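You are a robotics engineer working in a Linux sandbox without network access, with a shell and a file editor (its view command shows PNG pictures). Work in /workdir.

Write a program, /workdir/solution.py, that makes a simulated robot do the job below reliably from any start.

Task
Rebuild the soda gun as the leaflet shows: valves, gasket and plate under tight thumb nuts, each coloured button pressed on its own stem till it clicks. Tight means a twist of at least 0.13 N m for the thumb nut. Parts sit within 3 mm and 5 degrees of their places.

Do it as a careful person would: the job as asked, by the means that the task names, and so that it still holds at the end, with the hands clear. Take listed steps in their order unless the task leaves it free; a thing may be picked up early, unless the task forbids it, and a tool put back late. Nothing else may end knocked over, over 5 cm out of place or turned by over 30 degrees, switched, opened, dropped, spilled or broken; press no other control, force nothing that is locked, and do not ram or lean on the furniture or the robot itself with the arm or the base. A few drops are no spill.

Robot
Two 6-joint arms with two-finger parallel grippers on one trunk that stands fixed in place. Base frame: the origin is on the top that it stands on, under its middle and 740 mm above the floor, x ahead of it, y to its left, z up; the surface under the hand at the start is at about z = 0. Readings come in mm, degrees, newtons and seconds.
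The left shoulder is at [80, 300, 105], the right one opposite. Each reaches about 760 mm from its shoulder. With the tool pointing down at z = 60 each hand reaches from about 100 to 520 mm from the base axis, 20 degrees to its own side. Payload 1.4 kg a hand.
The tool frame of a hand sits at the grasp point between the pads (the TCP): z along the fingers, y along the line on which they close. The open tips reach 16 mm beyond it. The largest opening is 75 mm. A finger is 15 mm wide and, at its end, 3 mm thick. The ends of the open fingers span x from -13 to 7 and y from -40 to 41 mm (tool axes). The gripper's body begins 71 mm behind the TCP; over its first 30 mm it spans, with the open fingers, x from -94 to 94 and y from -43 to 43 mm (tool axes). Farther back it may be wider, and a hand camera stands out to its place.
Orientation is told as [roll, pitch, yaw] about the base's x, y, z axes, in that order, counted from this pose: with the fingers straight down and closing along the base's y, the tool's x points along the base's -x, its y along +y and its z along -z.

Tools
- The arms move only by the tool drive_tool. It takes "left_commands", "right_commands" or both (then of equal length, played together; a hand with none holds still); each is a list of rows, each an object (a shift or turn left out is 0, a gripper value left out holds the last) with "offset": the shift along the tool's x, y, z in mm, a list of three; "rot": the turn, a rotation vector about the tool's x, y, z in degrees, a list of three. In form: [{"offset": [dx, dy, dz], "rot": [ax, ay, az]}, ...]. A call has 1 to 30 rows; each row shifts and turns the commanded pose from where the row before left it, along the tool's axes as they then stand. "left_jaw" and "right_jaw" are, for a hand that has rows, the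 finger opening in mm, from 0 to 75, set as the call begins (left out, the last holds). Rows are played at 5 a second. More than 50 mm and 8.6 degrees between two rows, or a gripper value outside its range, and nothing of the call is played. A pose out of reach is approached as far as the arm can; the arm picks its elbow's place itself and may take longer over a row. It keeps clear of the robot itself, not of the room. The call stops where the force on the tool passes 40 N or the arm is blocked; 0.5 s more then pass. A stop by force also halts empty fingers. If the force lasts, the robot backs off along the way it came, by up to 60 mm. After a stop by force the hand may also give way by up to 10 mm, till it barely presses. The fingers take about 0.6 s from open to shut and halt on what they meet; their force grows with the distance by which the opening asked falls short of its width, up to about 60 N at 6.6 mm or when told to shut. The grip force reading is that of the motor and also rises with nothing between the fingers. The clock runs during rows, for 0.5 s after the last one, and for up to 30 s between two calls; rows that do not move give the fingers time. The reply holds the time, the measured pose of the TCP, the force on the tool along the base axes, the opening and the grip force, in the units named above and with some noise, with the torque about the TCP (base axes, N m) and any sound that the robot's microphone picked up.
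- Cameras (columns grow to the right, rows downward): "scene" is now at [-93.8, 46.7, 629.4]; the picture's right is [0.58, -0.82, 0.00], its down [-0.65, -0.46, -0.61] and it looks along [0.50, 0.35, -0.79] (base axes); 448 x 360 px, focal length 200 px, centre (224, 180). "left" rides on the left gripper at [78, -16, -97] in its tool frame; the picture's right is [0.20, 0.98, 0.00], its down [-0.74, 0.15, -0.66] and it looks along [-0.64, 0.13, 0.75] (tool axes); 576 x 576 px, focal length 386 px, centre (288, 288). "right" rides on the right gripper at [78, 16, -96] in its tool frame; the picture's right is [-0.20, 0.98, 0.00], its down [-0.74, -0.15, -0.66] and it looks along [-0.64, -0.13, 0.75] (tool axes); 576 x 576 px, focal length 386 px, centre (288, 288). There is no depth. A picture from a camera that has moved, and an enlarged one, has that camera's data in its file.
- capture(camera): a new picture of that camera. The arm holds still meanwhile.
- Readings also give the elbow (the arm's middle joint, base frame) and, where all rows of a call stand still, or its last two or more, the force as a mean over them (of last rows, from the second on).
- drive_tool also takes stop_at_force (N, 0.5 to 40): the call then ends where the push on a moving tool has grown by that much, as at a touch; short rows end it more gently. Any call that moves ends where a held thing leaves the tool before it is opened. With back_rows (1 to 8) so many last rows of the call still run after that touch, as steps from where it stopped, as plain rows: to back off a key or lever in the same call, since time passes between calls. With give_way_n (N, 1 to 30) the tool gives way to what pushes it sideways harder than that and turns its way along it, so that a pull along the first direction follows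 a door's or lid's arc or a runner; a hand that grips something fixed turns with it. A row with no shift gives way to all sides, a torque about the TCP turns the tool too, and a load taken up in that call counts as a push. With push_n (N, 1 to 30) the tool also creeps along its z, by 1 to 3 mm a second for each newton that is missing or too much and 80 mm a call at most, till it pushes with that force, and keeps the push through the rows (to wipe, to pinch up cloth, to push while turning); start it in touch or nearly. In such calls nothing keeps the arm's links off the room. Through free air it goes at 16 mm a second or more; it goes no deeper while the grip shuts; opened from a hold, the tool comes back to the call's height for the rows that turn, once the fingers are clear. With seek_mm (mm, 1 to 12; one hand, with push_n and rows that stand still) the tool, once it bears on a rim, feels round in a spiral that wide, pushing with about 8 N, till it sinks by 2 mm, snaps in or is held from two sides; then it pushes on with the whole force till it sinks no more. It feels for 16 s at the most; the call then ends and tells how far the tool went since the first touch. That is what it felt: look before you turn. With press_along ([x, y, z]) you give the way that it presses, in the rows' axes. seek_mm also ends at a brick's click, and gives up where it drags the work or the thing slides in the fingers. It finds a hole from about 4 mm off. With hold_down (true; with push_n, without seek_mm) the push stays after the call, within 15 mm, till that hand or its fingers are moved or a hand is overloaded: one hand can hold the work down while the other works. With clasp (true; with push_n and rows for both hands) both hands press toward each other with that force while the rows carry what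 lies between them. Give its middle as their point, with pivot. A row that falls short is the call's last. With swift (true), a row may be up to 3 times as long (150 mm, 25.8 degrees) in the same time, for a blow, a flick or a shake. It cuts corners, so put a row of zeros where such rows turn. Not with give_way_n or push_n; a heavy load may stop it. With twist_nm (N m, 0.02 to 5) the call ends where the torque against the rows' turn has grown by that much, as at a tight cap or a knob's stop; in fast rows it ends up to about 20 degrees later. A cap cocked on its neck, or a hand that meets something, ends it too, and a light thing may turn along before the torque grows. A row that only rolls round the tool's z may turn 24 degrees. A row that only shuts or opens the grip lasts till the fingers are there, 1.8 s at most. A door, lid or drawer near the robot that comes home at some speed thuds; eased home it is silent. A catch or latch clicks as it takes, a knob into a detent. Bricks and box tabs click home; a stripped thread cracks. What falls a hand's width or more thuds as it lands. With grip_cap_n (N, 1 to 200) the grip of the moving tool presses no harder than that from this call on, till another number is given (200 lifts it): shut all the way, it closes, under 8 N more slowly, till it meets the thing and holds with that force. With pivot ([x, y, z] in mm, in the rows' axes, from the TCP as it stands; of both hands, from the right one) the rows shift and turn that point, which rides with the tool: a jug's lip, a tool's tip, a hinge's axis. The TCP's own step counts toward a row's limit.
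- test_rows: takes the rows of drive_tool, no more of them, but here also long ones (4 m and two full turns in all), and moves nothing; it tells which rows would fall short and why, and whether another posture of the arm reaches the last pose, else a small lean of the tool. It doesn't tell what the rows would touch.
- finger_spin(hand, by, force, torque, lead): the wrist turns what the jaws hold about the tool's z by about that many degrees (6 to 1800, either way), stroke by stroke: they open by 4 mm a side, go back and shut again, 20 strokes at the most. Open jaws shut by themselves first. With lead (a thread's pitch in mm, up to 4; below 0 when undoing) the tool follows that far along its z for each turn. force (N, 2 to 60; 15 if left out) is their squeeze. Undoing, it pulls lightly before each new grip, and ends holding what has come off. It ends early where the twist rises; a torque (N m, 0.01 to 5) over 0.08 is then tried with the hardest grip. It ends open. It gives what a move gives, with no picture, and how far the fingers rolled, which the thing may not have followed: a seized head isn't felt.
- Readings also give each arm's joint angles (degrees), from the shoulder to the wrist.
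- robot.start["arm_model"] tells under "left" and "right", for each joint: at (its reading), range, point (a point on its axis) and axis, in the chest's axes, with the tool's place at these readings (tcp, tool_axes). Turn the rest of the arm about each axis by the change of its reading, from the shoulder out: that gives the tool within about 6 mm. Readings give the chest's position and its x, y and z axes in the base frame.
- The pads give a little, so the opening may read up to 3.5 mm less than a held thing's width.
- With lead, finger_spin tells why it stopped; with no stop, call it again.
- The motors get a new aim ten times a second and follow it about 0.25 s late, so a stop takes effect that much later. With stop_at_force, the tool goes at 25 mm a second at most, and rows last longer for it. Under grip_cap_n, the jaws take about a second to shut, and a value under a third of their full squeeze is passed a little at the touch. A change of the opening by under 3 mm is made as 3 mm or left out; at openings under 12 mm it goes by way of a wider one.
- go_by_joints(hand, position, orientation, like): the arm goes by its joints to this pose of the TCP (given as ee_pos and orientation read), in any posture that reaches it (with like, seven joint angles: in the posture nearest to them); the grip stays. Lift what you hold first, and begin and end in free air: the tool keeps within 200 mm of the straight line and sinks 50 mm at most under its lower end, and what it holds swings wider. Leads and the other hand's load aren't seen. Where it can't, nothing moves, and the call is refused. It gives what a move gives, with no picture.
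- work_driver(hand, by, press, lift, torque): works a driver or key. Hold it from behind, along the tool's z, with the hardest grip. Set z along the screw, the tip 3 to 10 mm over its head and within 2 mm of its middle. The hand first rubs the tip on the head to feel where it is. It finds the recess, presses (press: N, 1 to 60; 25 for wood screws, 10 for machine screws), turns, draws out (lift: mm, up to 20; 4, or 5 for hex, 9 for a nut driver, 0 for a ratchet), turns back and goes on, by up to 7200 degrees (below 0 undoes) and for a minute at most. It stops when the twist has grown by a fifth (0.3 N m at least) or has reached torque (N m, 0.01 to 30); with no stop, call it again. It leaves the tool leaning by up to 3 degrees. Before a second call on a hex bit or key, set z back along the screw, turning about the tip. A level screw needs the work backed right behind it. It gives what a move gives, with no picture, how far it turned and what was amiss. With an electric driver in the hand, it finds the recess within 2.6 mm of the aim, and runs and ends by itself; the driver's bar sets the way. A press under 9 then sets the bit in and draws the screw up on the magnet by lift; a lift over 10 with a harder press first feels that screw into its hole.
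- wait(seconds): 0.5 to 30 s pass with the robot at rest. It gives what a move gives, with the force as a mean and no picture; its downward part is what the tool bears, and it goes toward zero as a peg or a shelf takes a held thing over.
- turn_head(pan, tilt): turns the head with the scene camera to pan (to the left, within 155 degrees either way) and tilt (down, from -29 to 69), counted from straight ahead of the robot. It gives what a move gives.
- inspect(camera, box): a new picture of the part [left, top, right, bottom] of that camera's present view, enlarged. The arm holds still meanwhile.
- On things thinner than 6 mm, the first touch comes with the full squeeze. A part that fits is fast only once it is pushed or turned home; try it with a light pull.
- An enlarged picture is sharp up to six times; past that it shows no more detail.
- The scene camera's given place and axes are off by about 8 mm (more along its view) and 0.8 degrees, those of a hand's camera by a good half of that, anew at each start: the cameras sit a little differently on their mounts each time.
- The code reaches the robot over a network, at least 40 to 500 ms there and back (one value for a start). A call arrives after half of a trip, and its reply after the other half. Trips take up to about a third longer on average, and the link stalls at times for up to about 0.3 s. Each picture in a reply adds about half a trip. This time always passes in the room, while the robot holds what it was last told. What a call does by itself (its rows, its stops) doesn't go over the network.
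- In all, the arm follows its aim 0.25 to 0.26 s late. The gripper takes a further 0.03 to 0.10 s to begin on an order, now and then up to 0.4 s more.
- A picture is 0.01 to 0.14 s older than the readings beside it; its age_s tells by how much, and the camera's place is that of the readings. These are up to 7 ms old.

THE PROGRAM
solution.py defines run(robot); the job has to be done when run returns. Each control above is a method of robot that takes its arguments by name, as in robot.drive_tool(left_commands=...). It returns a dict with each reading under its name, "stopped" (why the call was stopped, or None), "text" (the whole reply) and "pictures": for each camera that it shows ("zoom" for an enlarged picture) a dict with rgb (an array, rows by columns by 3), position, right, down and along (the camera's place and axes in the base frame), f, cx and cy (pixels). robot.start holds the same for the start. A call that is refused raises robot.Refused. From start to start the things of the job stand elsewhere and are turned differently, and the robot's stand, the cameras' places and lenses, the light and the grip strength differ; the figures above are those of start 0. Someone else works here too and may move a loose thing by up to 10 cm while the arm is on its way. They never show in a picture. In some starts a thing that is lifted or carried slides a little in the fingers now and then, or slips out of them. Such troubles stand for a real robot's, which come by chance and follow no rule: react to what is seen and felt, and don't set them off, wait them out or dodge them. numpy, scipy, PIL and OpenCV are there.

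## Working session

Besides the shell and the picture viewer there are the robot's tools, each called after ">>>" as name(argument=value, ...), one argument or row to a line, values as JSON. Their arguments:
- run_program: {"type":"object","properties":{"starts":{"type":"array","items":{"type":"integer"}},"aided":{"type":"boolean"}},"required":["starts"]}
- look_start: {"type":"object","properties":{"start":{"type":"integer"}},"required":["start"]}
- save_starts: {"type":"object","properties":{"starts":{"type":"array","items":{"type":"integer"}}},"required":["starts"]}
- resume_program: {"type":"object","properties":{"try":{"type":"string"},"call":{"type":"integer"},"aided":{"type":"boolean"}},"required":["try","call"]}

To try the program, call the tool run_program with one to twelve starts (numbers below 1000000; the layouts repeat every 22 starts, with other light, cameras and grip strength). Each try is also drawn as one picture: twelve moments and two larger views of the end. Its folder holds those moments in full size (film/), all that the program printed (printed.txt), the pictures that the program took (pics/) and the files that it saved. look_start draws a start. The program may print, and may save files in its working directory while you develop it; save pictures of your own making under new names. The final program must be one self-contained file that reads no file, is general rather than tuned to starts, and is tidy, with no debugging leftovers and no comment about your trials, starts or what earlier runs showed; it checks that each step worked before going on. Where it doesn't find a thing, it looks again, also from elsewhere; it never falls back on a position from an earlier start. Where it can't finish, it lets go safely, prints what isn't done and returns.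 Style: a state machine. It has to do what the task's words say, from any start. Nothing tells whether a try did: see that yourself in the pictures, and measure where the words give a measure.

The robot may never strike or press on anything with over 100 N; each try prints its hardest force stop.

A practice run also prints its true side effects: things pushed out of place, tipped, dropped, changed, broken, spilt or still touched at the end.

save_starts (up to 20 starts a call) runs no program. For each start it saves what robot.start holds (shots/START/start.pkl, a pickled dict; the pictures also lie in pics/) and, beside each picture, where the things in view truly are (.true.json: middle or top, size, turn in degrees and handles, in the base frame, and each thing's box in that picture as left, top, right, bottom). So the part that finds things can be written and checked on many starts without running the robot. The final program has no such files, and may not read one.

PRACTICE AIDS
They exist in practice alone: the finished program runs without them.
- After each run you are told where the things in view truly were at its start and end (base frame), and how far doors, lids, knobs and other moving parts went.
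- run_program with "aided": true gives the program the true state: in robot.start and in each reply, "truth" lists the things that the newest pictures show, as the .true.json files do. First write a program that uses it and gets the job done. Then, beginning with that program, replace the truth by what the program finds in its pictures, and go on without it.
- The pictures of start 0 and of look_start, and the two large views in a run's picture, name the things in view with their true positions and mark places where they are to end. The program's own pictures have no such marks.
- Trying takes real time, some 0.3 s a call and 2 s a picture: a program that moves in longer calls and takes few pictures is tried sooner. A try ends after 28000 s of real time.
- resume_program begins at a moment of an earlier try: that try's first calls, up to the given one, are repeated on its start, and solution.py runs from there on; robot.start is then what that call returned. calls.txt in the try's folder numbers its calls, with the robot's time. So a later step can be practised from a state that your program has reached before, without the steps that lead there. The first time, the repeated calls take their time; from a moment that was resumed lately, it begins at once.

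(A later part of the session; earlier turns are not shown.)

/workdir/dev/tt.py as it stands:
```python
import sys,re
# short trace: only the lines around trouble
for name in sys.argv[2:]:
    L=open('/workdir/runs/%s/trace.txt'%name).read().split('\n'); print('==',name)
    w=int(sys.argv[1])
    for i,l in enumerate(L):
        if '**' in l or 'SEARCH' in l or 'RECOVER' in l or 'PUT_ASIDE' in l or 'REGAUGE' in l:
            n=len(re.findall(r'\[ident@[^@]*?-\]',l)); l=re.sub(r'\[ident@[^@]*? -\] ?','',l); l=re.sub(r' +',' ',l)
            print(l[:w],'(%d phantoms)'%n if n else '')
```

>>> run_program(
  starts=[32,39,36,33,31,22,23,25,26,27,29,30],
  aided=true,
)

```text
start 32: the program ran to its end; ended at 1755 s after 822 calls; force stops 0; side effects: none; picture: runs/032_start32/film.png
truly, at the start (base frame, mm): valve spool middle [409.0, 394.0, 19.0], turned 139.0 degrees; valve spool middle [415.0, 254.0, 19.0], turned -117.0 degrees; valve spool middle [519.0, 494.0, 19.0], turned 147.0 degrees; gun gasket middle [475.0, 340.0, 13.0], turned -90.0 degrees; button plate middle [464.0, 132.0, 14.0], turned -94.0 degrees; white button middle [404.0, 431.0, 7.0], turned -121.0 degrees; bar torch middle [398.0, -389.0, 54.0], turned -30.0 degrees; snuffer lid middle [475.0, -245.0, 35.0], turned -90.0 degrees; serving slate middle [360.0, -225.0, 9.0], turned -90.0 degrees; gasket rest middle [475.0, 340.0, 6.0], turned -90.0 degrees; brass chimney middle [255.0, -255.0, 14.0], turned -90.0 degrees; plate rest middle [464.0, 132.0, 6.0], turned -94.0 degrees; valve holder middle [370.0, 495.0, 9.0], turned -90.0 degrees; soda gun leaflet middle [621.0, 240.0, 133.0], turned -91.0 degrees; rim seal middle [255.0, -155.0, 6.0], turned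 -90.0 degrees; smoke top middle [475.0, -105.0, 18.0], turned -90.0 degrees
truly, at the end (base frame, mm): gun gasket middle [359.0, 279.0, 67.0], turned 90.0 degrees; button plate middle [360.0, 281.0, 70.0], turned -90.0 degrees; thumb nut middle [360.0, 356.0, 82.0], turned 114.0 degrees; brown button middle [375.0, 322.0, 83.0], turned -154.0 degrees; green button middle [375.0, 294.0, 83.0], turned 68.0 degrees; red button middle [345.0, 322.0, 83.0], turned 42.0 degrees; blue button middle [345.0, 294.0, 83.0], turned -66.0 degrees; bar torch middle [398.0, -389.0, 54.0], turned -30.0 degrees; snuffer lid middle [475.0, -245.0, 35.0], turned -90.0 degrees; serving slate middle [360.0, -225.0, 9.0], turned -90.0 degrees; brass chimney middle [255.0, -255.0, 14.0], turned -90.0 degrees; rim seal middle [255.0, -155.0, 6.0], turned -90.0 degrees; smoke top middle [475.0, -105.0, 18.0], turned -90.0 degrees; smoker leaflet middle [629.0, -225.0, 133.0], turned -90.0 degrees; gasket rest middle [475.0, 340.0, 6.0], turned -90.0 degrees; ice block middle [380.0, -45.0, 22.0], turned -78.0 degrees
The soda gun is rebuilt.
calls 822 real 2419 cpu 235

start 39: the program ran to its end; ended at 2510 s after 1111 calls; force stops 0; side effects: gun valve6 on the floor; picture: runs/032_start39/film.png
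truly, at the start (base frame, mm): valve spool middle [365.0, 360.0, 19.0], turned 93.0 degrees; valve spool middle [372.0, 230.0, 5.0], turned 91.0 degrees; gun gasket middle [416.0, 330.0, 13.0], turned -89.0 degrees; button plate middle [419.0, 134.0, 14.0], turned -86.0 degrees; thumb nut middle [105.0, 136.0, 10.0], turned -153.0 degrees; snuffer lid middle [425.0, -245.0, 35.0], turned -90.0 degrees; gasket rest middle [416.0, 330.0, 6.0], turned -89.0 degrees; bar torch middle [348.0, -389.0, 54.0], turned -30.0 degrees; serving slate middle [310.0, -225.0, 9.0], turned -90.0 degrees; soda gun leaflet middle [579.0, 280.0, 133.0], turned -90.0 degrees; smoker leaflet middle [579.0, -225.0, 133.0], turned -90.0 degrees; plate rest middle [419.0, 134.0, 6.0], turned -86.0 degrees; smoke top middle [425.0, -105.0, 18.0], turned -90.0 degrees; brass chimney middle [205.0, -255.0, 14.0], turned -90.0 degrees; valve holder middle [337.0, 498.0, 9.0], turned -94.0 degrees; rim seal middle [205.0, -155.0, 6.0], turned -90.0 degrees
truly, at the end (base frame, mm): gun gasket middle [416.0, 330.0, 13.0], turned -89.0 degrees; button plate middle [419.0, 134.0, 14.0], turned -86.0 degrees; thumb nut middle [105.0, 136.0, 10.0], turned -153.0 degrees; thumb nut middle [342.0, 142.0, 10.0], turned 153.0 degrees; snuffer lid middle [425.0, -245.0, 35.0], turned -90.0 degrees; bar torch middle [348.0, -389.0, 54.0], turned -30.0 degrees; serving slate middle [310.0, -225.0, 9.0], turned -90.0 degrees; smoker leaflet middle [579.0, -225.0, 133.0], turned -90.0 degrees; smoke top middle [425.0, -105.0, 18.0], turned -90.0 degrees; gasket rest middle [416.0, 330.0, 6.0], turned -89.0 degrees; brass chimney middle [205.0, -255.0, 14.0], turned -90.0 degrees; valve holder middle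 [337.0, 498.0, 9.0], turned -94.0 degrees; rim seal middle [205.0, -155.0, 6.0], turned -90.0 degrees; plate rest middle [419.0, 134.0, 6.0], turned -86.0 degrees; ice block middle [330.0, -45.0, 22.0], turned -78.0 degrees; ice dish middle [330.0, -45.0, 5.0], turned -90.0 degrees
Setback: the jaws have not caught the part.
Setback: the valve is not where it was.
No valve is to be found.
Not done: valve, gasket, plate, thumb nut, thumb nut, white button, yellow button, green button, brown button, purple button, orange button, blue button, red button.
calls 1111 real 4101 cpu 1478

start 36: the program ran to its end; ended at 1468 s after 809 calls; force stops 0; side effects: none; picture: runs/032_start36/film.png
truly, at the start (base frame, mm): valve spool middle [512.0, 526.0, 19.0], turned 25.0 degrees; valve spool middle [487.0, 483.0, 19.0], turned -42.0 degrees; valve spool middle [410.0, 312.0, 19.0], turned -102.0 degrees; gun gasket middle [470.0, 326.0, 13.0], turned -87.0 degrees; button plate middle [483.0, 82.0, 14.0], turned -92.0 degrees; thumb nut middle [135.0, 219.0, 10.0], turned -100.0 degrees; yellow button middle [471.0, 204.0, 7.0], turned -145.0 degrees; red button middle [490.0, 447.0, 7.0], turned -178.0 degrees; bar torch middle [398.0, -389.0, 54.0], turned -30.0 degrees; snuffer lid middle [475.0, -245.0, 35.0], turned -90.0 degrees; serving slate middle [360.0, -225.0, 9.0], turned -90.0 degrees; gasket rest middle [470.0, 326.0, 6.0], turned -87.0 degrees; brass chimney middle [255.0, -255.0, 14.0], turned -90.0 degrees; soda gun leaflet middle [629.0, 280.0, 133.0], turned -90.0 degrees; smoke top middle [475.0, -105.0, 18.0], turned -90.0 degrees; rim seal middle [255.0, -155.0, 6.0], turned -90.0 degrees
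truly, at the end (base frame, mm): valve spool middle [375.0, 238.0, 65.0], turned 41.0 degrees; valve spool middle [375.0, 294.0, 65.0], turned -52.0 degrees; valve spool middle [375.0, 322.0, 65.0], turned 1.0 degrees; valve spool middle [375.0, 266.0, 65.0], turned -126.0 degrees; gun gasket middle [359.0, 279.0, 67.0], turned -90.0 degrees; button plate middle [359.0, 279.0, 70.0], turned 90.0 degrees; thumb nut middle [360.0, 356.0, 82.0], turned 61.0 degrees; thumb nut middle [360.0, 204.0, 82.0], turned 109.0 degrees; brown button middle [375.0, 322.0, 83.0], turned -87.0 degrees; green button middle [375.0, 294.0, 83.0], turned 116.0 degrees; yellow button middle [375.0, 266.0, 83.0], turned -92.0 degrees; white button middle [375.0, 238.0, 83.0], turned -65.0 degrees; red button middle [345.0, 322.0, 83.0], turned -89.0 degrees; blue button middle [345.0, 294.0, 83.0], turned -5.0 degrees; bar torch middle [398.0, -389.0, 54.0], turned -30.0 degrees; snuffer lid middle [475.0, -245.0, 35.0], turned -90.0 degrees
Setback: the valve has not gone in.
Setback: the thumb nut is not where it was.
The soda gun is rebuilt.
calls 809 real 2022 cpu 96

start 33: the program ran to its end; ended at 1328 s after 783 calls; force stops 0; side effects: none; picture: runs/032_start33/film.png
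truly, at the start (base frame, mm): valve spool middle [407.0, 201.0, 19.0], turned 33.0 degrees; gun gasket middle [471.0, 309.0, 13.0], turned -88.0 degrees; button plate middle [464.0, 90.0, 14.0], turned -93.0 degrees; green button middle [408.0, 374.0, 7.0], turned 130.0 degrees; purple button middle [409.0, 243.0, 7.0], turned -144.0 degrees; bar torch middle [398.0, -389.0, 54.0], turned -30.0 degrees; snuffer lid middle [475.0, -245.0, 35.0], turned -90.0 degrees; gasket rest middle [471.0, 309.0, 6.0], turned -88.0 degrees; serving slate middle [360.0, -225.0, 9.0], turned -90.0 degrees; brass chimney middle [255.0, -255.0, 14.0], turned -90.0 degrees; soda gun leaflet middle [629.0, 280.0, 133.0], turned -90.0 degrees; valve holder middle [370.0, 495.0, 9.0], turned -90.0 degrees; rim seal middle [255.0, -155.0, 6.0], turned -90.0 degrees; smoke top middle [475.0, -105.0, 18.0], turned -90.0 degrees; smoker leaflet middle [629.0, -225.0, 133.0], turned -90.0 degrees; plate rest middle [464.0, 90.0, 6.0], turned -93.0 degrees
truly, at the end (base frame, mm): gun gasket middle [360.0, 281.0, 67.0], turned -90.0 degrees; button plate middle [360.0, 280.0, 70.0], turned -90.0 degrees; thumb nut middle [360.0, 356.0, 82.0], turned 128.0 degrees; brown button middle [375.0, 322.0, 83.0], turned -173.0 degrees; green button middle [375.0, 294.0, 83.0], turned 136.0 degrees; red button middle [345.0, 322.0, 83.0], turned 29.0 degrees; blue button middle [345.0, 294.0, 83.0], turned -70.0 degrees; bar torch middle [398.0, -389.0, 54.0], turned -30.0 degrees; snuffer lid middle [475.0, -245.0, 35.0], turned -90.0 degrees; serving slate middle [360.0, -225.0, 9.0], turned -90.0 degrees; brass chimney middle [255.0, -255.0, 14.0], turned -90.0 degrees; rim seal middle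 [255.0, -155.0, 6.0], turned -90.0 degrees; smoke top middle [475.0, -105.0, 18.0], turned -90.0 degrees; smoker leaflet middle [629.0, -225.0, 133.0], turned -90.0 degrees; gasket rest middle [470.0, 309.0, 6.0], turned -88.0 degrees; valve holder middle [370.0, 495.0, 9.0], turned -90.0 degrees
Setback: the valve has not gone in.
Setback: the valve has not gone in.
Setback: the thumb nut has not gone in.
The soda gun is rebuilt.
calls 783 real 1911 cpu 61

start 31: the program ran to its end; ended at 1826 s after 947 calls; force stops 0; side effects: none; picture: runs/032_start31/film.png
truly, at the start (base frame, mm): valve spool middle [424.0, 354.0, 19.0], turned -15.0 degrees; valve spool middle [408.0, 159.0, 19.0], turned -59.0 degrees; gun gasket middle [485.0, 351.0, 13.0], turned -90.0 degrees; button plate middle [486.0, 130.0, 14.0], turned -90.0 degrees; thumb nut middle [138.0, 41.0, 10.0], turned -119.0 degrees; bar torch middle [398.0, -389.0, 54.0], turned -30.0 degrees; snuffer lid middle [475.0, -245.0, 35.0], turned -90.0 degrees; serving slate middle [360.0, -225.0, 9.0], turned -90.0 degrees; gasket rest middle [485.0, 351.0, 6.0], turned -90.0 degrees; brass chimney middle [255.0, -255.0, 14.0], turned -90.0 degrees; plate rest middle [486.0, 130.0, 6.0], turned -90.0 degrees; soda gun leaflet middle [629.0, 280.0, 133.0], turned -90.0 degrees; valve holder middle [370.0, 495.0, 9.0], turned -90.0 degrees; smoke top middle [475.0, -105.0, 18.0], turned -90.0 degrees; rim seal middle [255.0, -155.0, 6.0], turned -90.0 degrees; smoker leaflet middle [629.0, -225.0, 133.0], turned -90.0 degrees
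truly, at the end (base frame, mm): valve spool middle [345.0, 322.0, 65.0], turned 141.0 degrees; gun gasket middle [359.0, 279.0, 67.0], turned 90.0 degrees; button plate middle [361.0, 279.0, 70.0], turned -90.0 degrees; thumb nut middle [360.0, 356.0, 82.0], turned -45.0 degrees; brown button middle [375.0, 322.0, 83.0], turned -79.0 degrees; green button middle [375.0, 294.0, 83.0], turned -54.0 degrees; red button middle [345.0, 322.0, 83.0], turned -49.0 degrees; blue button middle [345.0, 294.0, 83.0], turned 163.0 degrees; bar torch middle [398.0, -389.0, 54.0], turned -30.0 degrees; snuffer lid middle [475.0, -245.0, 35.0], turned -90.0 degrees; serving slate middle [360.0, -225.0, 9.0], turned -90.0 degrees; brass chimney middle [255.0, -255.0, 14.0], turned -90.0 degrees; smoke top middle [475.0, -105.0, 18.0], turned -90.0 degrees; rim seal middle [255.0, -155.0, 6.0], turned -90.0 degrees; smoker leaflet middle [629.0, -225.0, 133.0], turned -90.0 degrees; valve holder middle [370.0, 495.0, 9.0], turned -90.0 degrees
Setback: the valve has not gone in.
Setback: a part has slipped out of the hand.
Setback: the thumb nut has slid in the fingers.
Setback: the thumb nut has not gone in.
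Setback: the thumb nut has not gone in.
The soda gun is rebuilt.
calls 947 real 2635 cpu 269

start 22: the program ran to its end; ended at 1332 s after 787 calls; force stops 0; side effects: none; picture: runs/032_start22/film.png
truly, at the start (base frame, mm): valve spool middle [417.0, 306.0, 19.0], turned 62.0 degrees; valve spool middle [502.0, 554.0, 19.0], turned 111.0 degrees; valve spool middle [485.0, 513.0, 19.0], turned -64.0 degrees; gun gasket middle [475.0, 329.0, 13.0], turned -89.0 degrees; button plate middle [458.0, 100.0, 14.0], turned -87.0 degrees; thumb nut middle [218.0, 182.0, 10.0], turned 172.0 degrees; bar torch middle [398.0, -389.0, 54.0], turned -30.0 degrees; snuffer lid middle [475.0, -245.0, 35.0], turned -90.0 degrees; serving slate middle [360.0, -225.0, 9.0], turned -90.0 degrees; gasket rest middle [475.0, 329.0, 6.0], turned -89.0 degrees; brass chimney middle [255.0, -255.0, 14.0], turned -90.0 degrees; valve holder middle [370.0, 495.0, 9.0], turned -90.0 degrees; rim seal middle [255.0, -155.0, 6.0], turned -90.0 degrees; soda gun leaflet middle [632.0, 274.0, 133.0], turned -90.0 degrees; smoke top middle [475.0, -105.0, 18.0], turned -90.0 degrees; plate rest middle [458.0, 100.0, 6.0], turned -87.0 degrees
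truly, at the end (base frame, mm): valve spool middle [375.0, 322.0, 65.0], turned 58.0 degrees; gun gasket middle [360.0, 280.0, 67.0], turned 90.0 degrees; button plate middle [359.0, 279.0, 70.0], turned -90.0 degrees; thumb nut middle [360.0, 356.0, 82.0], turned 95.0 degrees; thumb nut middle [360.0, 204.0, 82.0], turned 153.0 degrees; brown button middle [375.0, 322.0, 83.0], turned 116.0 degrees; green button middle [375.0, 294.0, 83.0], turned -75.0 degrees; red button middle [345.0, 322.0, 83.0], turned 46.0 degrees; blue button middle [345.0, 294.0, 83.0], turned 23.0 degrees; bar torch middle [398.0, -389.0, 54.0], turned -30.0 degrees; snuffer lid middle [475.0, -245.0, 35.0], turned -90.0 degrees; serving slate middle [360.0, -225.0, 9.0], turned -90.0 degrees; brass chimney middle [255.0, -255.0, 14.0], turned -90.0 degrees; rim seal middle [255.0, -155.0, 6.0], turned -90.0 degrees; smoke top middle [475.0, -105.0, 18.0], turned -90.0 degrees; smoker leaflet middle [629.0, -225.0, 133.0], turned -90.0 degrees
The soda gun is rebuilt.
calls 787 real 1882 cpu 52

start 23: the program ran to its end; ended at 1254 s after 736 calls; force stops 0; side effects: none; picture: runs/032_start23/film.png
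truly, at the start (base frame, mm): valve spool middle [480.0, 454.0, 19.0], turned 5.0 degrees; gun gasket middle [466.0, 322.0, 13.0], turned -85.0 degrees; button plate middle [472.0, 72.0, 14.0], turned -92.0 degrees; green button middle [443.0, 205.0, 7.0], turned -11.0 degrees; bar torch middle [398.0, -389.0, 54.0], turned -30.0 degrees; snuffer lid middle [475.0, -245.0, 35.0], turned -90.0 degrees; gasket rest middle [466.0, 322.0, 6.0], turned -85.0 degrees; serving slate middle [360.0, -225.0, 9.0], turned -90.0 degrees; brass chimney middle [255.0, -255.0, 14.0], turned -90.0 degrees; soda gun leaflet middle [624.0, 281.0, 133.0], turned -89.0 degrees; valve holder middle [370.0, 495.0, 9.0], turned -90.0 degrees; rim seal middle [255.0, -155.0, 6.0], turned -90.0 degrees; smoke top middle [475.0, -105.0, 18.0], turned -90.0 degrees; smoker leaflet middle [629.0, -225.0, 133.0], turned -90.0 degrees; plate rest middle [472.0, 72.0, 6.0], turned -92.0 degrees; ice block middle [380.0, -45.0, 22.0], turned -78.0 degrees
truly, at the end (base frame, mm): gun gasket middle [360.0, 281.0, 67.0], turned -90.0 degrees; button plate middle [361.0, 280.0, 70.0], turned -90.0 degrees; thumb nut middle [360.0, 356.0, 82.0], turned -1.0 degrees; thumb nut middle [360.0, 204.0, 82.0], turned -51.0 degrees; brown button middle [375.0, 322.0, 83.0], turned -120.0 degrees; green button middle [375.0, 294.0, 83.0], turned 2.0 degrees; red button middle [345.0, 322.0, 83.0], turned 82.0 degrees; blue button middle [345.0, 294.0, 83.0], turned -21.0 degrees; bar torch middle [398.0, -389.0, 54.0], turned -30.0 degrees; snuffer lid middle [475.0, -245.0, 35.0], turned -90.0 degrees; serving slate middle [360.0, -225.0, 9.0], turned -90.0 degrees; brass chimney middle [255.0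, -255.0, 14.0], turned -90.0 degrees; rim seal middle [255.0, -155.0, 6.0], turned -90.0 degrees; smoke top middle [475.0, -105.0, 18.0], turned -90.0 degrees; smoker leaflet middle [629.0, -225.0, 133.0], turned -90.0 degrees; gasket rest middle [465.0, 322.0, 6.0], turned -85.0 degrees
The soda gun is rebuilt.
calls 736 real 1871 cpu 56

start 25: the program ran to its end; ended at 1493 s after 794 calls; force stops 0; side effects: none; picture: runs/032_start25/film.png
truly, at the start (base frame, mm): valve spool middle [416.0, 425.0, 19.0], turned 40.0 degrees; valve spool middle [543.0, 533.0, 19.0], turned -34.0 degrees; valve spool middle [414.0, 244.0, 19.0], turned -18.0 degrees; gun gasket middle [473.0, 326.0, 13.0], turned -91.0 degrees; button plate middle [475.0, 130.0, 14.0], turned -90.0 degrees; thumb nut middle [147.0, 207.0, 10.0], turned -41.0 degrees; thumb nut middle [212.0, 181.0, 10.0], turned 179.0 degrees; green button middle [499.0, 556.0, 7.0], turned 156.0 degrees; bar torch middle [398.0, -389.0, 54.0], turned -30.0 degrees; snuffer lid middle [475.0, -245.0, 35.0], turned -90.0 degrees; gasket rest middle [473.0, 326.0, 6.0], turned -91.0 degrees; serving slate middle [360.0, -225.0, 9.0], turned -90.0 degrees; brass chimney middle [255.0, -255.0, 14.0], turned -90.0 degrees; plate rest middle [475.0, 130.0, 6.0], turned -90.0 degrees; soda gun leaflet middle [625.0, 283.0, 133.0], turned -88.0 degrees; valve holder middle [370.0, 495.0, 9.0], turned -90.0 degrees
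truly, at the end (base frame, mm): gun gasket middle [360.0, 280.0, 67.0], turned 90.0 degrees; button plate middle [360.0, 279.0, 70.0], turned -90.0 degrees; thumb nut middle [360.0, 204.0, 82.0], turned -93.0 degrees; thumb nut middle [360.0, 356.0, 82.0], turned -166.0 degrees; brown button middle [375.0, 322.0, 83.0], turned 10.0 degrees; green button middle [375.0, 294.0, 83.0], turned 6.0 degrees; red button middle [345.0, 322.0, 83.0], turned -60.0 degrees; blue button middle [345.0, 294.0, 83.0], turned -117.0 degrees; bar torch middle [398.0, -389.0, 54.0], turned -30.0 degrees; snuffer lid middle [475.0, -245.0, 35.0], turned -90.0 degrees; serving slate middle [360.0, -225.0, 9.0], turned -90.0 degrees; brass chimney middle [255.0, -255.0, 14.0], turned -90.0 degrees; rim seal middle [255.0, -155.0, 6.0], turned -90.0 degrees; smoke top middle [475.0, -105.0, 18.0], turned -90.0 degrees; smoker leaflet middle [629.0, -225.0, 133.0], turned -90.0 degrees; valve holder middle [370.0, 495.0, 9.0], turned -90.0 degrees
Setback: the valve has not gone in.
The soda gun is rebuilt.
calls 794 real 2107 cpu 45

start 26: the program ran to its end; ended at 1423 s after 780 calls; force stops 0; side effects: none; picture: runs/032_start26/film.png
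truly, at the start (base frame, mm): valve spool middle [423.0, 415.0, 19.0], turned -103.0 degrees; valve spool middle [485.0, 463.0, 19.0], turned 137.0 degrees; gun gasket middle [475.0, 340.0, 13.0], turned -90.0 degrees; button plate middle [464.0, 129.0, 14.0], turned -88.0 degrees; thumb nut middle [234.0, 208.0, 10.0], turned 36.0 degrees; thumb nut middle [419.0, 335.0, 10.0], turned -7.0 degrees; bar torch middle [398.0, -389.0, 54.0], turned -30.0 degrees; snuffer lid middle [475.0, -245.0, 35.0], turned -90.0 degrees; serving slate middle [360.0, -225.0, 9.0], turned -90.0 degrees; gasket rest middle [475.0, 340.0, 6.0], turned -90.0 degrees; brass chimney middle [255.0, -255.0, 14.0], turned -90.0 degrees; plate rest middle [464.0, 129.0, 6.0], turned -88.0 degrees; valve holder middle [370.0, 495.0, 9.0], turned -90.0 degrees; soda gun leaflet middle [629.0, 280.0, 133.0], turned -90.0 degrees; rim seal middle [255.0, -155.0, 6.0], turned -90.0 degrees; smoke top middle [475.0, -105.0, 18.0], turned -90.0 degrees
truly, at the end (base frame, mm): gun gasket middle [360.0, 281.0, 67.0], turned 90.0 degrees; button plate middle [360.0, 281.0, 70.0], turned -90.0 degrees; thumb nut middle [360.0, 356.0, 82.0], turned 52.0 degrees; thumb nut middle [360.0, 204.0, 82.0], turned -84.0 degrees; brown button middle [375.0, 322.0, 83.0], turned -103.0 degrees; green button middle [375.0, 294.0, 83.0], turned 119.0 degrees; red button middle [345.0, 322.0, 83.0], turned -10.0 degrees; blue button middle [345.0, 294.0, 83.0], turned -46.0 degrees; bar torch middle [398.0, -389.0, 54.0], turned -30.0 degrees; snuffer lid middle [475.0, -245.0, 35.0], turned -90.0 degrees; serving slate middle [360.0, -225.0, 9.0], turned -90.0 degrees; brass chimney middle [255.0, -255.0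, 14.0], turned -90.0 degrees; rim seal middle [255.0, -155.0, 6.0], turned -90.0 degrees; smoke top middle [475.0, -105.0, 18.0], turned -90.0 degrees; smoker leaflet middle [629.0, -225.0, 133.0], turned -90.0 degrees; valve holder middle [370.0, 495.0, 9.0], turned -90.0 degrees
Setback: the plate has not gone in.
Setback: the plate has slid in the fingers.
The soda gun is rebuilt.
calls 780 real 2000 cpu 49

start 27: the program ran to its end; ended at 1346 s after 770 calls; force stops 0; side effects: none; picture: runs/032_start27/film.png
truly, at the start (base frame, mm): valve spool middle [232.0, 482.0, 19.0], turned -26.0 degrees; valve spool middle [318.0, 580.0, 19.0], turned 152.0 degrees; valve spool middle [444.0, 608.0, 19.0], turned 9.0 degrees; gun gasket middle [453.0, 337.0, 13.0], turned -85.0 degrees; button plate middle [470.0, 127.0, 14.0], turned -96.0 degrees; green button middle [365.0, 606.0, 7.0], turned 117.0 degrees; bar torch middle [398.0, -389.0, 54.0], turned -30.0 degrees; snuffer lid middle [475.0, -245.0, 35.0], turned -90.0 degrees; serving slate middle [360.0, -225.0, 9.0], turned -90.0 degrees; brass chimney middle [255.0, -255.0, 14.0], turned -90.0 degrees; rim seal middle [255.0, -155.0, 6.0], turned -90.0 degrees; smoke top middle [475.0, -105.0, 18.0], turned -90.0 degrees; smoker leaflet middle [629.0, -225.0, 133.0], turned -90.0 degrees; valve holder middle [370.0, 495.0, 9.0], turned -90.0 degrees; ice block middle [380.0, -45.0, 22.0], turned -78.0 degrees; ice dish middle [380.0, -45.0, 5.0], turned -90.0 degrees
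truly, at the end (base frame, mm): gun gasket middle [360.0, 280.0, 67.0], turned 90.0 degrees; button plate middle [360.0, 281.0, 70.0], turned -90.0 degrees; thumb nut middle [360.0, 204.0, 82.0], turned 108.0 degrees; thumb nut middle [360.0, 356.0, 82.0], turned -83.0 degrees; brown button middle [375.0, 322.0, 83.0], turned -77.0 degrees; green button middle [375.0, 294.0, 83.0], turned 103.0 degrees; red button middle [345.0, 322.0, 83.0], turned 1.0 degrees; blue button middle [345.0, 294.0, 83.0], turned -83.0 degrees; bar torch middle [398.0, -389.0, 54.0], turned -30.0 degrees; snuffer lid middle [475.0, -245.0, 35.0], turned -90.0 degrees; serving slate middle [360.0, -225.0, 9.0], turned -90.0 degrees; brass chimney middle [255.0, -255.0, 14.0], turned -90.0 degrees; rim seal middle [255.0, -155.0, 6.0], turned -90.0 degrees; smoke top middle [475.0, -105.0, 18.0], turned -90.0 degrees; smoker leaflet middle [629.0, -225.0, 133.0], turned -90.0 degrees; gasket rest middle [453.0, 337.0, 6.0], turned -85.0 degrees
The soda gun is rebuilt.
calls 770 real 1855 cpu 45

start 29: the program ran to its end; ended at 1664 s after 790 calls; force stops 0; side effects: none; picture: runs/032_start29/film.png
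truly, at the start (base frame, mm): valve spool middle [424.0, 360.0, 19.0], turned 76.0 degrees; valve spool middle [416.0, 188.0, 19.0], turned -101.0 degrees; valve spool middle [422.0, 237.0, 19.0], turned -103.0 degrees; gun gasket middle [478.0, 334.0, 13.0], turned -93.0 degrees; button plate middle [475.0, 130.0, 14.0], turned -90.0 degrees; thumb nut middle [144.0, 94.0, 10.0], turned -91.0 degrees; bar torch middle [398.0, -389.0, 54.0], turned -30.0 degrees; snuffer lid middle [475.0, -245.0, 35.0], turned -90.0 degrees; gasket rest middle [478.0, 334.0, 6.0], turned -93.0 degrees; serving slate middle [360.0, -225.0, 9.0], turned -90.0 degrees; brass chimney middle [255.0, -255.0, 14.0], turned -90.0 degrees; plate rest middle [475.0, 130.0, 6.0], turned -90.0 degrees; valve holder middle [370.0, 495.0, 9.0], turned -90.0 degrees; soda gun leaflet middle [627.0, 342.0, 133.0], turned -91.0 degrees; rim seal middle [255.0, -155.0, 6.0], turned -90.0 degrees; smoke top middle [475.0, -105.0, 18.0], turned -90.0 degrees
truly, at the end (base frame, mm): valve spool middle [375.0, 322.0, 65.0], turned 70.0 degrees; gun gasket middle [360.0, 279.0, 67.0], turned 90.0 degrees; button plate middle [360.0, 279.0, 70.0], turned -90.0 degrees; thumb nut middle [360.0, 356.0, 82.0], turned 46.0 degrees; brown button middle [375.0, 322.0, 83.0], turned -83.0 degrees; green button middle [375.0, 294.0, 83.0], turned 49.0 degrees; red button middle [345.0, 322.0, 83.0], turned -163.0 degrees; blue button middle [345.0, 294.0, 83.0], turned -99.0 degrees; bar torch middle [398.0, -389.0, 54.0], turned -30.0 degrees; snuffer lid middle [475.0, -245.0, 35.0], turned -90.0 degrees; serving slate middle [360.0, -225.0, 9.0], turned -90.0 degrees; brass chimney middle [255.0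, -255.0, 14.0], turned -90.0 degrees; rim seal middle [255.0, -155.0, 6.0], turned -90.0 degrees; smoke top middle [475.0, -105.0, 18.0], turned -90.0 degrees; smoker leaflet middle [629.0, -225.0, 133.0], turned -90.0 degrees; ice block middle [380.0, -45.0, 22.0], turned -78.0 degrees
The soda gun is rebuilt.
calls 790 real 2264 cpu 56

start 30: the program ran to its end; ended at 1331 s after 814 calls; force stops 0; side effects: none; picture: runs/032_start30/film.png
truly, at the start (base frame, mm): valve spool middle [401.0, 430.0, 19.0], turned -107.0 degrees; valve spool middle [410.0, 270.0, 19.0], turned 130.0 degrees; gun gasket middle [475.0, 340.0, 13.0], turned -90.0 degrees; button plate middle [477.0, 102.0, 14.0], turned -86.0 degrees; bar torch middle [398.0, -389.0, 54.0], turned -30.0 degrees; snuffer lid middle [475.0, -245.0, 35.0], turned -90.0 degrees; serving slate middle [360.0, -225.0, 9.0], turned -90.0 degrees; gasket rest middle [475.0, 340.0, 6.0], turned -90.0 degrees; brass chimney middle [255.0, -255.0, 14.0], turned -90.0 degrees; soda gun leaflet middle [627.0, 280.0, 133.0], turned -91.0 degrees; valve holder middle [370.0, 495.0, 9.0], turned -90.0 degrees; rim seal middle [255.0, -155.0, 6.0], turned -90.0 degrees; smoke top middle [475.0, -105.0, 18.0], turned -90.0 degrees; plate rest middle [477.0, 102.0, 6.0], turned -86.0 degrees; smoker leaflet middle [629.0, -225.0, 133.0], turned -90.0 degrees; ice block middle [380.0, -45.0, 22.0], turned -78.0 degrees
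truly, at the end (base frame, mm): gun gasket middle [360.0, 281.0, 67.0], turned 90.0 degrees; button plate middle [360.0, 281.0, 70.0], turned -90.0 degrees; thumb nut middle [360.0, 356.0, 82.0], turned -100.0 degrees; brown button middle [375.0, 322.0, 83.0], turned -31.0 degrees; green button middle [375.0, 294.0, 83.0], turned 137.0 degrees; red button middle [345.0, 322.0, 83.0], turned -15.0 degrees; blue button middle [345.0, 294.0, 83.0], turned -153.0 degrees; bar torch middle [398.0, -389.0, 54.0], turned -30.0 degrees; snuffer lid middle [475.0, -245.0, 35.0], turned -90.0 degrees; serving slate middle [360.0, -225.0, 9.0], turned -90.0 degrees; brass chimney middle [255.0, -255.0, 14.0], turned -90.0 degrees; rim seal middle [255.0, -155.0, 6.0], turned -90.0 degrees; smoke top middle [475.0, -105.0, 18.0], turned -90.0 degrees; smoker leaflet middle [629.0, -225.0, 133.0], turned -90.0 degrees; valve holder middle [370.0, 495.0, 9.0], turned -90.0 degrees; gasket rest middle [475.0, 340.0, 6.0], turned -90.0 degrees
Setback: the valve has not gone in.
Setback: the gasket has not gone in.
Setback: the purple button has not gone in.
Setback: the purple button has not gone in.
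The soda gun is rebuilt.
calls 814 real 1924 cpu 59
```

```bash
cd /workdir; ls; ls runs 2>/dev/null | tail -20; wc -l src/*.py; python3 dev/tt.py 600 032_start39
```

```text
dev
out
pics
runs
shots
solution.py
src
start0
030_start17
030_start18
030_start19
030_start2
030_start28
031_start10
031_start12
031_start9
032_start22
032_start23
032_start25
032_start26
032_start27
032_start29
032_start30
032_start31
032_start32
032_start33
032_start36
032_start39
   152 src/a_geometry.py
   300 src/b_arm.py
   249 src/c_view.py
   373 src/d_parts.py
   223 src/e_bench.py
   290 src/f_finder.py
   220 src/g_planner.py
   314 src/h_job.py
  2121 total
== 032_start39
 CHOOSE:273 SEARCH:273 [ident@302 [372. 230. 5.] 0.88->1.10 valve t90 1.10] (19 phantoms)
 CHOOSE:302 APPROACH:302 [grasp y13 p0 r12 a19 o19] AIM:304 [confirm@306 0.84 [373. 231. 5.] [ 0.9 -0.1 0. ] t90] TAKE:306 [!315 stopped in row 2 (left hand): the held thing left the tool; the commanded pose is now the measured one] ** the jaws have not caught the part 
 RECOVER:315 
 CHOOSE:318 APPROACH:318 [grasp y13 p0 r12 a19 o19] AIM:320 [confirm@322 0.78 [373. 232. 5.] [0.2 1.5 0. ] t90] TAKE:322 CARRY:331 PUT_ASIDE:331 [down [-61.5 399.9 -42.1] od 4 F[0.3, 1.7, 2.2]] SEARCH:340 [ident@343 [348. 574. 18.] 0.95->1.11 brown button t0 1.11] [ident@344 [235. 657. 5.] 0.85->1.04 valve t90 1.03] 
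 CHOOSE:344 APPROACH:344 [grasp y-0 p0 r0 a0 o19] AIM:346 [confirm@348 1.04 [238. 657. 5.] [0.2 0.3 0.1] t90] TAKE:348 CARRY:354 PUT_ASIDE:354 [down [-114.9 388. -41. ] od 5 F[-0.5, 1.3, -0.1]] SEARCH:367 [ident@370 [185. 644. 5.] 0.84->1.05 valve t90 0.99] 
 CHOOSE:370 APPROACH:370 [grasp y0 p0 r0 a0 o19] AIM:372 [confirm@374 1.09 [185. 643. 5.] [-0.2 -0.6 0. ] t90] TAKE:374 CARRY:379 PUT_ASIDE:379 [down [-60.1 399.2 -41.5] od 4 F[1.0, 1.4, 2.5]] SEARCH:389 [ident@392 [359. 573. 18.] 1.10->1.04 brown button t0 1.04] [ident@393 [349. 573. 18.] 1.04->1.04 brown button t0 1.04] [ident@394 [240. 657. 5.] 0.89->1.03 valve t90 1.02] 
 CHOOSE:394 APPROACH:394 [grasp y0 p0 r0 a0 o19] AIM:396 [confirm@398 1.03 [243. 656. 5.] [ 0.8 -0.2 0.1] t90] TAKE:398 CARRY:405 PUT_ASIDE:405 [down [-124.6 361.1 -42.3] od 5 F[-0.6, 1.3, 0.5]] SEARCH:415 [ident@418 [175. 616. 5.] 0.88->1.04 valve t90 1.00] 
 CHOOSE:418 APPROACH:418 [grasp y0 p0 r0 a0 o19] AIM:420 [confirm@422 1.06 [175. 617. 5.] [0.8 0.7 0. ] t90] TAKE:422 CARRY:428 PUT_ASIDE:428 [down [-114.1 388.9 -41.5] od 5 F[0.8, 0.3, -0.5]] SEARCH:438 [ident@441 [186. 646. 5.] 0.85->1.05 valve t90 1.00] 
 CHOOSE:441 APPROACH:441 [grasp y0 p0 r0 a0 o19] AIM:443 [confirm@445 1.09 [186. 645. 5.] [ 0. -0.3 0. ] t90] TAKE:445 CARRY:454 PUT_ASIDE:454 [down [-48.7 423.8 -41.8] od 3 F[1.5, 1.7, 2.9]] SEARCH:464 [ident@467 [254. 681. 5.] 0.90->0.81 valve t90 0.81] 
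 CHOOSE:467 APPROACH:467 [grasp y2 p0 r0 a0 o19] AIM:469 [confirm@472 1.10 [255. 681. 5.] [ 1.2 -0.8 0.1] t90] TAKE:472 CARRY:480 PUT_ASIDE:480 [down [-115.1 388.8 -42.5] od 3 F[-0.2, -1.1, -0.3]] SEARCH:490 [ident@493 [185. 646. 5.] 0.83->1.04 valve t90 0.99] (1 phantoms)
 CHOOSE:493 APPROACH:493 [grasp y0 p0 r0 a0 o19] AIM:495 [confirm@497 1.08 [186. 646. 5.] [ 0.8 -0.4 0. ] t90] TAKE:497 CARRY:504 PUT_ASIDE:504 [down [ -4.5 400.4 -42.1] od 3 F[2.2, 2.9, 2.6]] SEARCH:513 [ident@519 [300. 658. 5.] 0.86->1.04 valve t90 1.04] (3 phantoms)
 CHOOSE:519 APPROACH:519 [grasp y0 p0 r0 a0 o19] AIM:521 [confirm@523 1.04 [302. 656. 5.] [ 0.3 -0.7 0. ] t90] TAKE:523 CARRY:529 PUT_ASIDE:529 [down [-104.2 417.1 -43.5] od 2 F[-0.2, -0.4, 1.6]] SEARCH:538 [ident@541 [197. 675. 5.] 0.92->1.07 valve t90 1.02] 
 CHOOSE:541 APPROACH:541 [grasp y0 p0 r0 a0 o19] AIM:543 [confirm@545 1.09 [196. 675. 5.] [-0.5 0.1 0.1] t90] TAKE:545 CARRY:551 PUT_ASIDE:551 [down [-92.9 446.7 -46.1] od 0 F[0.4, 0.5, 0.8]] [!559 heard: thud, thud] SEARCH:560 [ident@565 [206. 558. 18.] 0.73->1.10 white button t0 1.10] [ident@566 [340. 585. 18.] 0.73->1.11 orange button t0 1.11] [ident@568 [359. 575. 19.] 0.67->1.11 orange button t0 1.11] [ident@591 [161. 457. 18.] 0.96->1.08 green button t0 1.08] [ident@609 [366. 568. 18.] 0.61->1.10 orange button t0 1.10] [ident@613 [351. 549. 18.] 0.63->1.10 orange button t0 1.10] [ident@6 (151 phantoms)
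 CHOOSE:838 APPROACH:838 [grasp y15 p8 r0 a0 o19] AIM:840 [confirm@842 0.37 NONE at [335.6 153.8 18.5]] ** the valve is not where it was 
 RECOVER:842 [ident@846 [195. 105. 18.] 0.79->1.08 red button t0 1.08] [ident@847 [191. 90. 18.] 0.69->1.07 red button t0 1.07] [ident@853 [147. 104. 18.] 0.81->1.06 purple button t0 1.06] [ident@856 [147. 91. 18.] 0.57->1.07 purple button t0 1.07] [ident@861 [339. 151. 5.] 0.51->1.09 thumb nut t0 1.09] [ident@865 [277. 86. 5.] 0.62->1.08 yellow button t0 1.08] [ident@873 [183. 94. 18.] 0.97->1.10 red button t0 1.10] [ident@874 [217. 153. 18.] 0.87->1.11 blue button t0 1.11] [ident@880 [273. 83. 18.] 0.85->1.12 yellow button t0 1.12] [ident@902 [225. 557. 18.] 0.76->1.03 white button t0 1.03]  (157 phantoms)
 CHOOSE:1109 SEARCH:1109 FINISH:1109 
```

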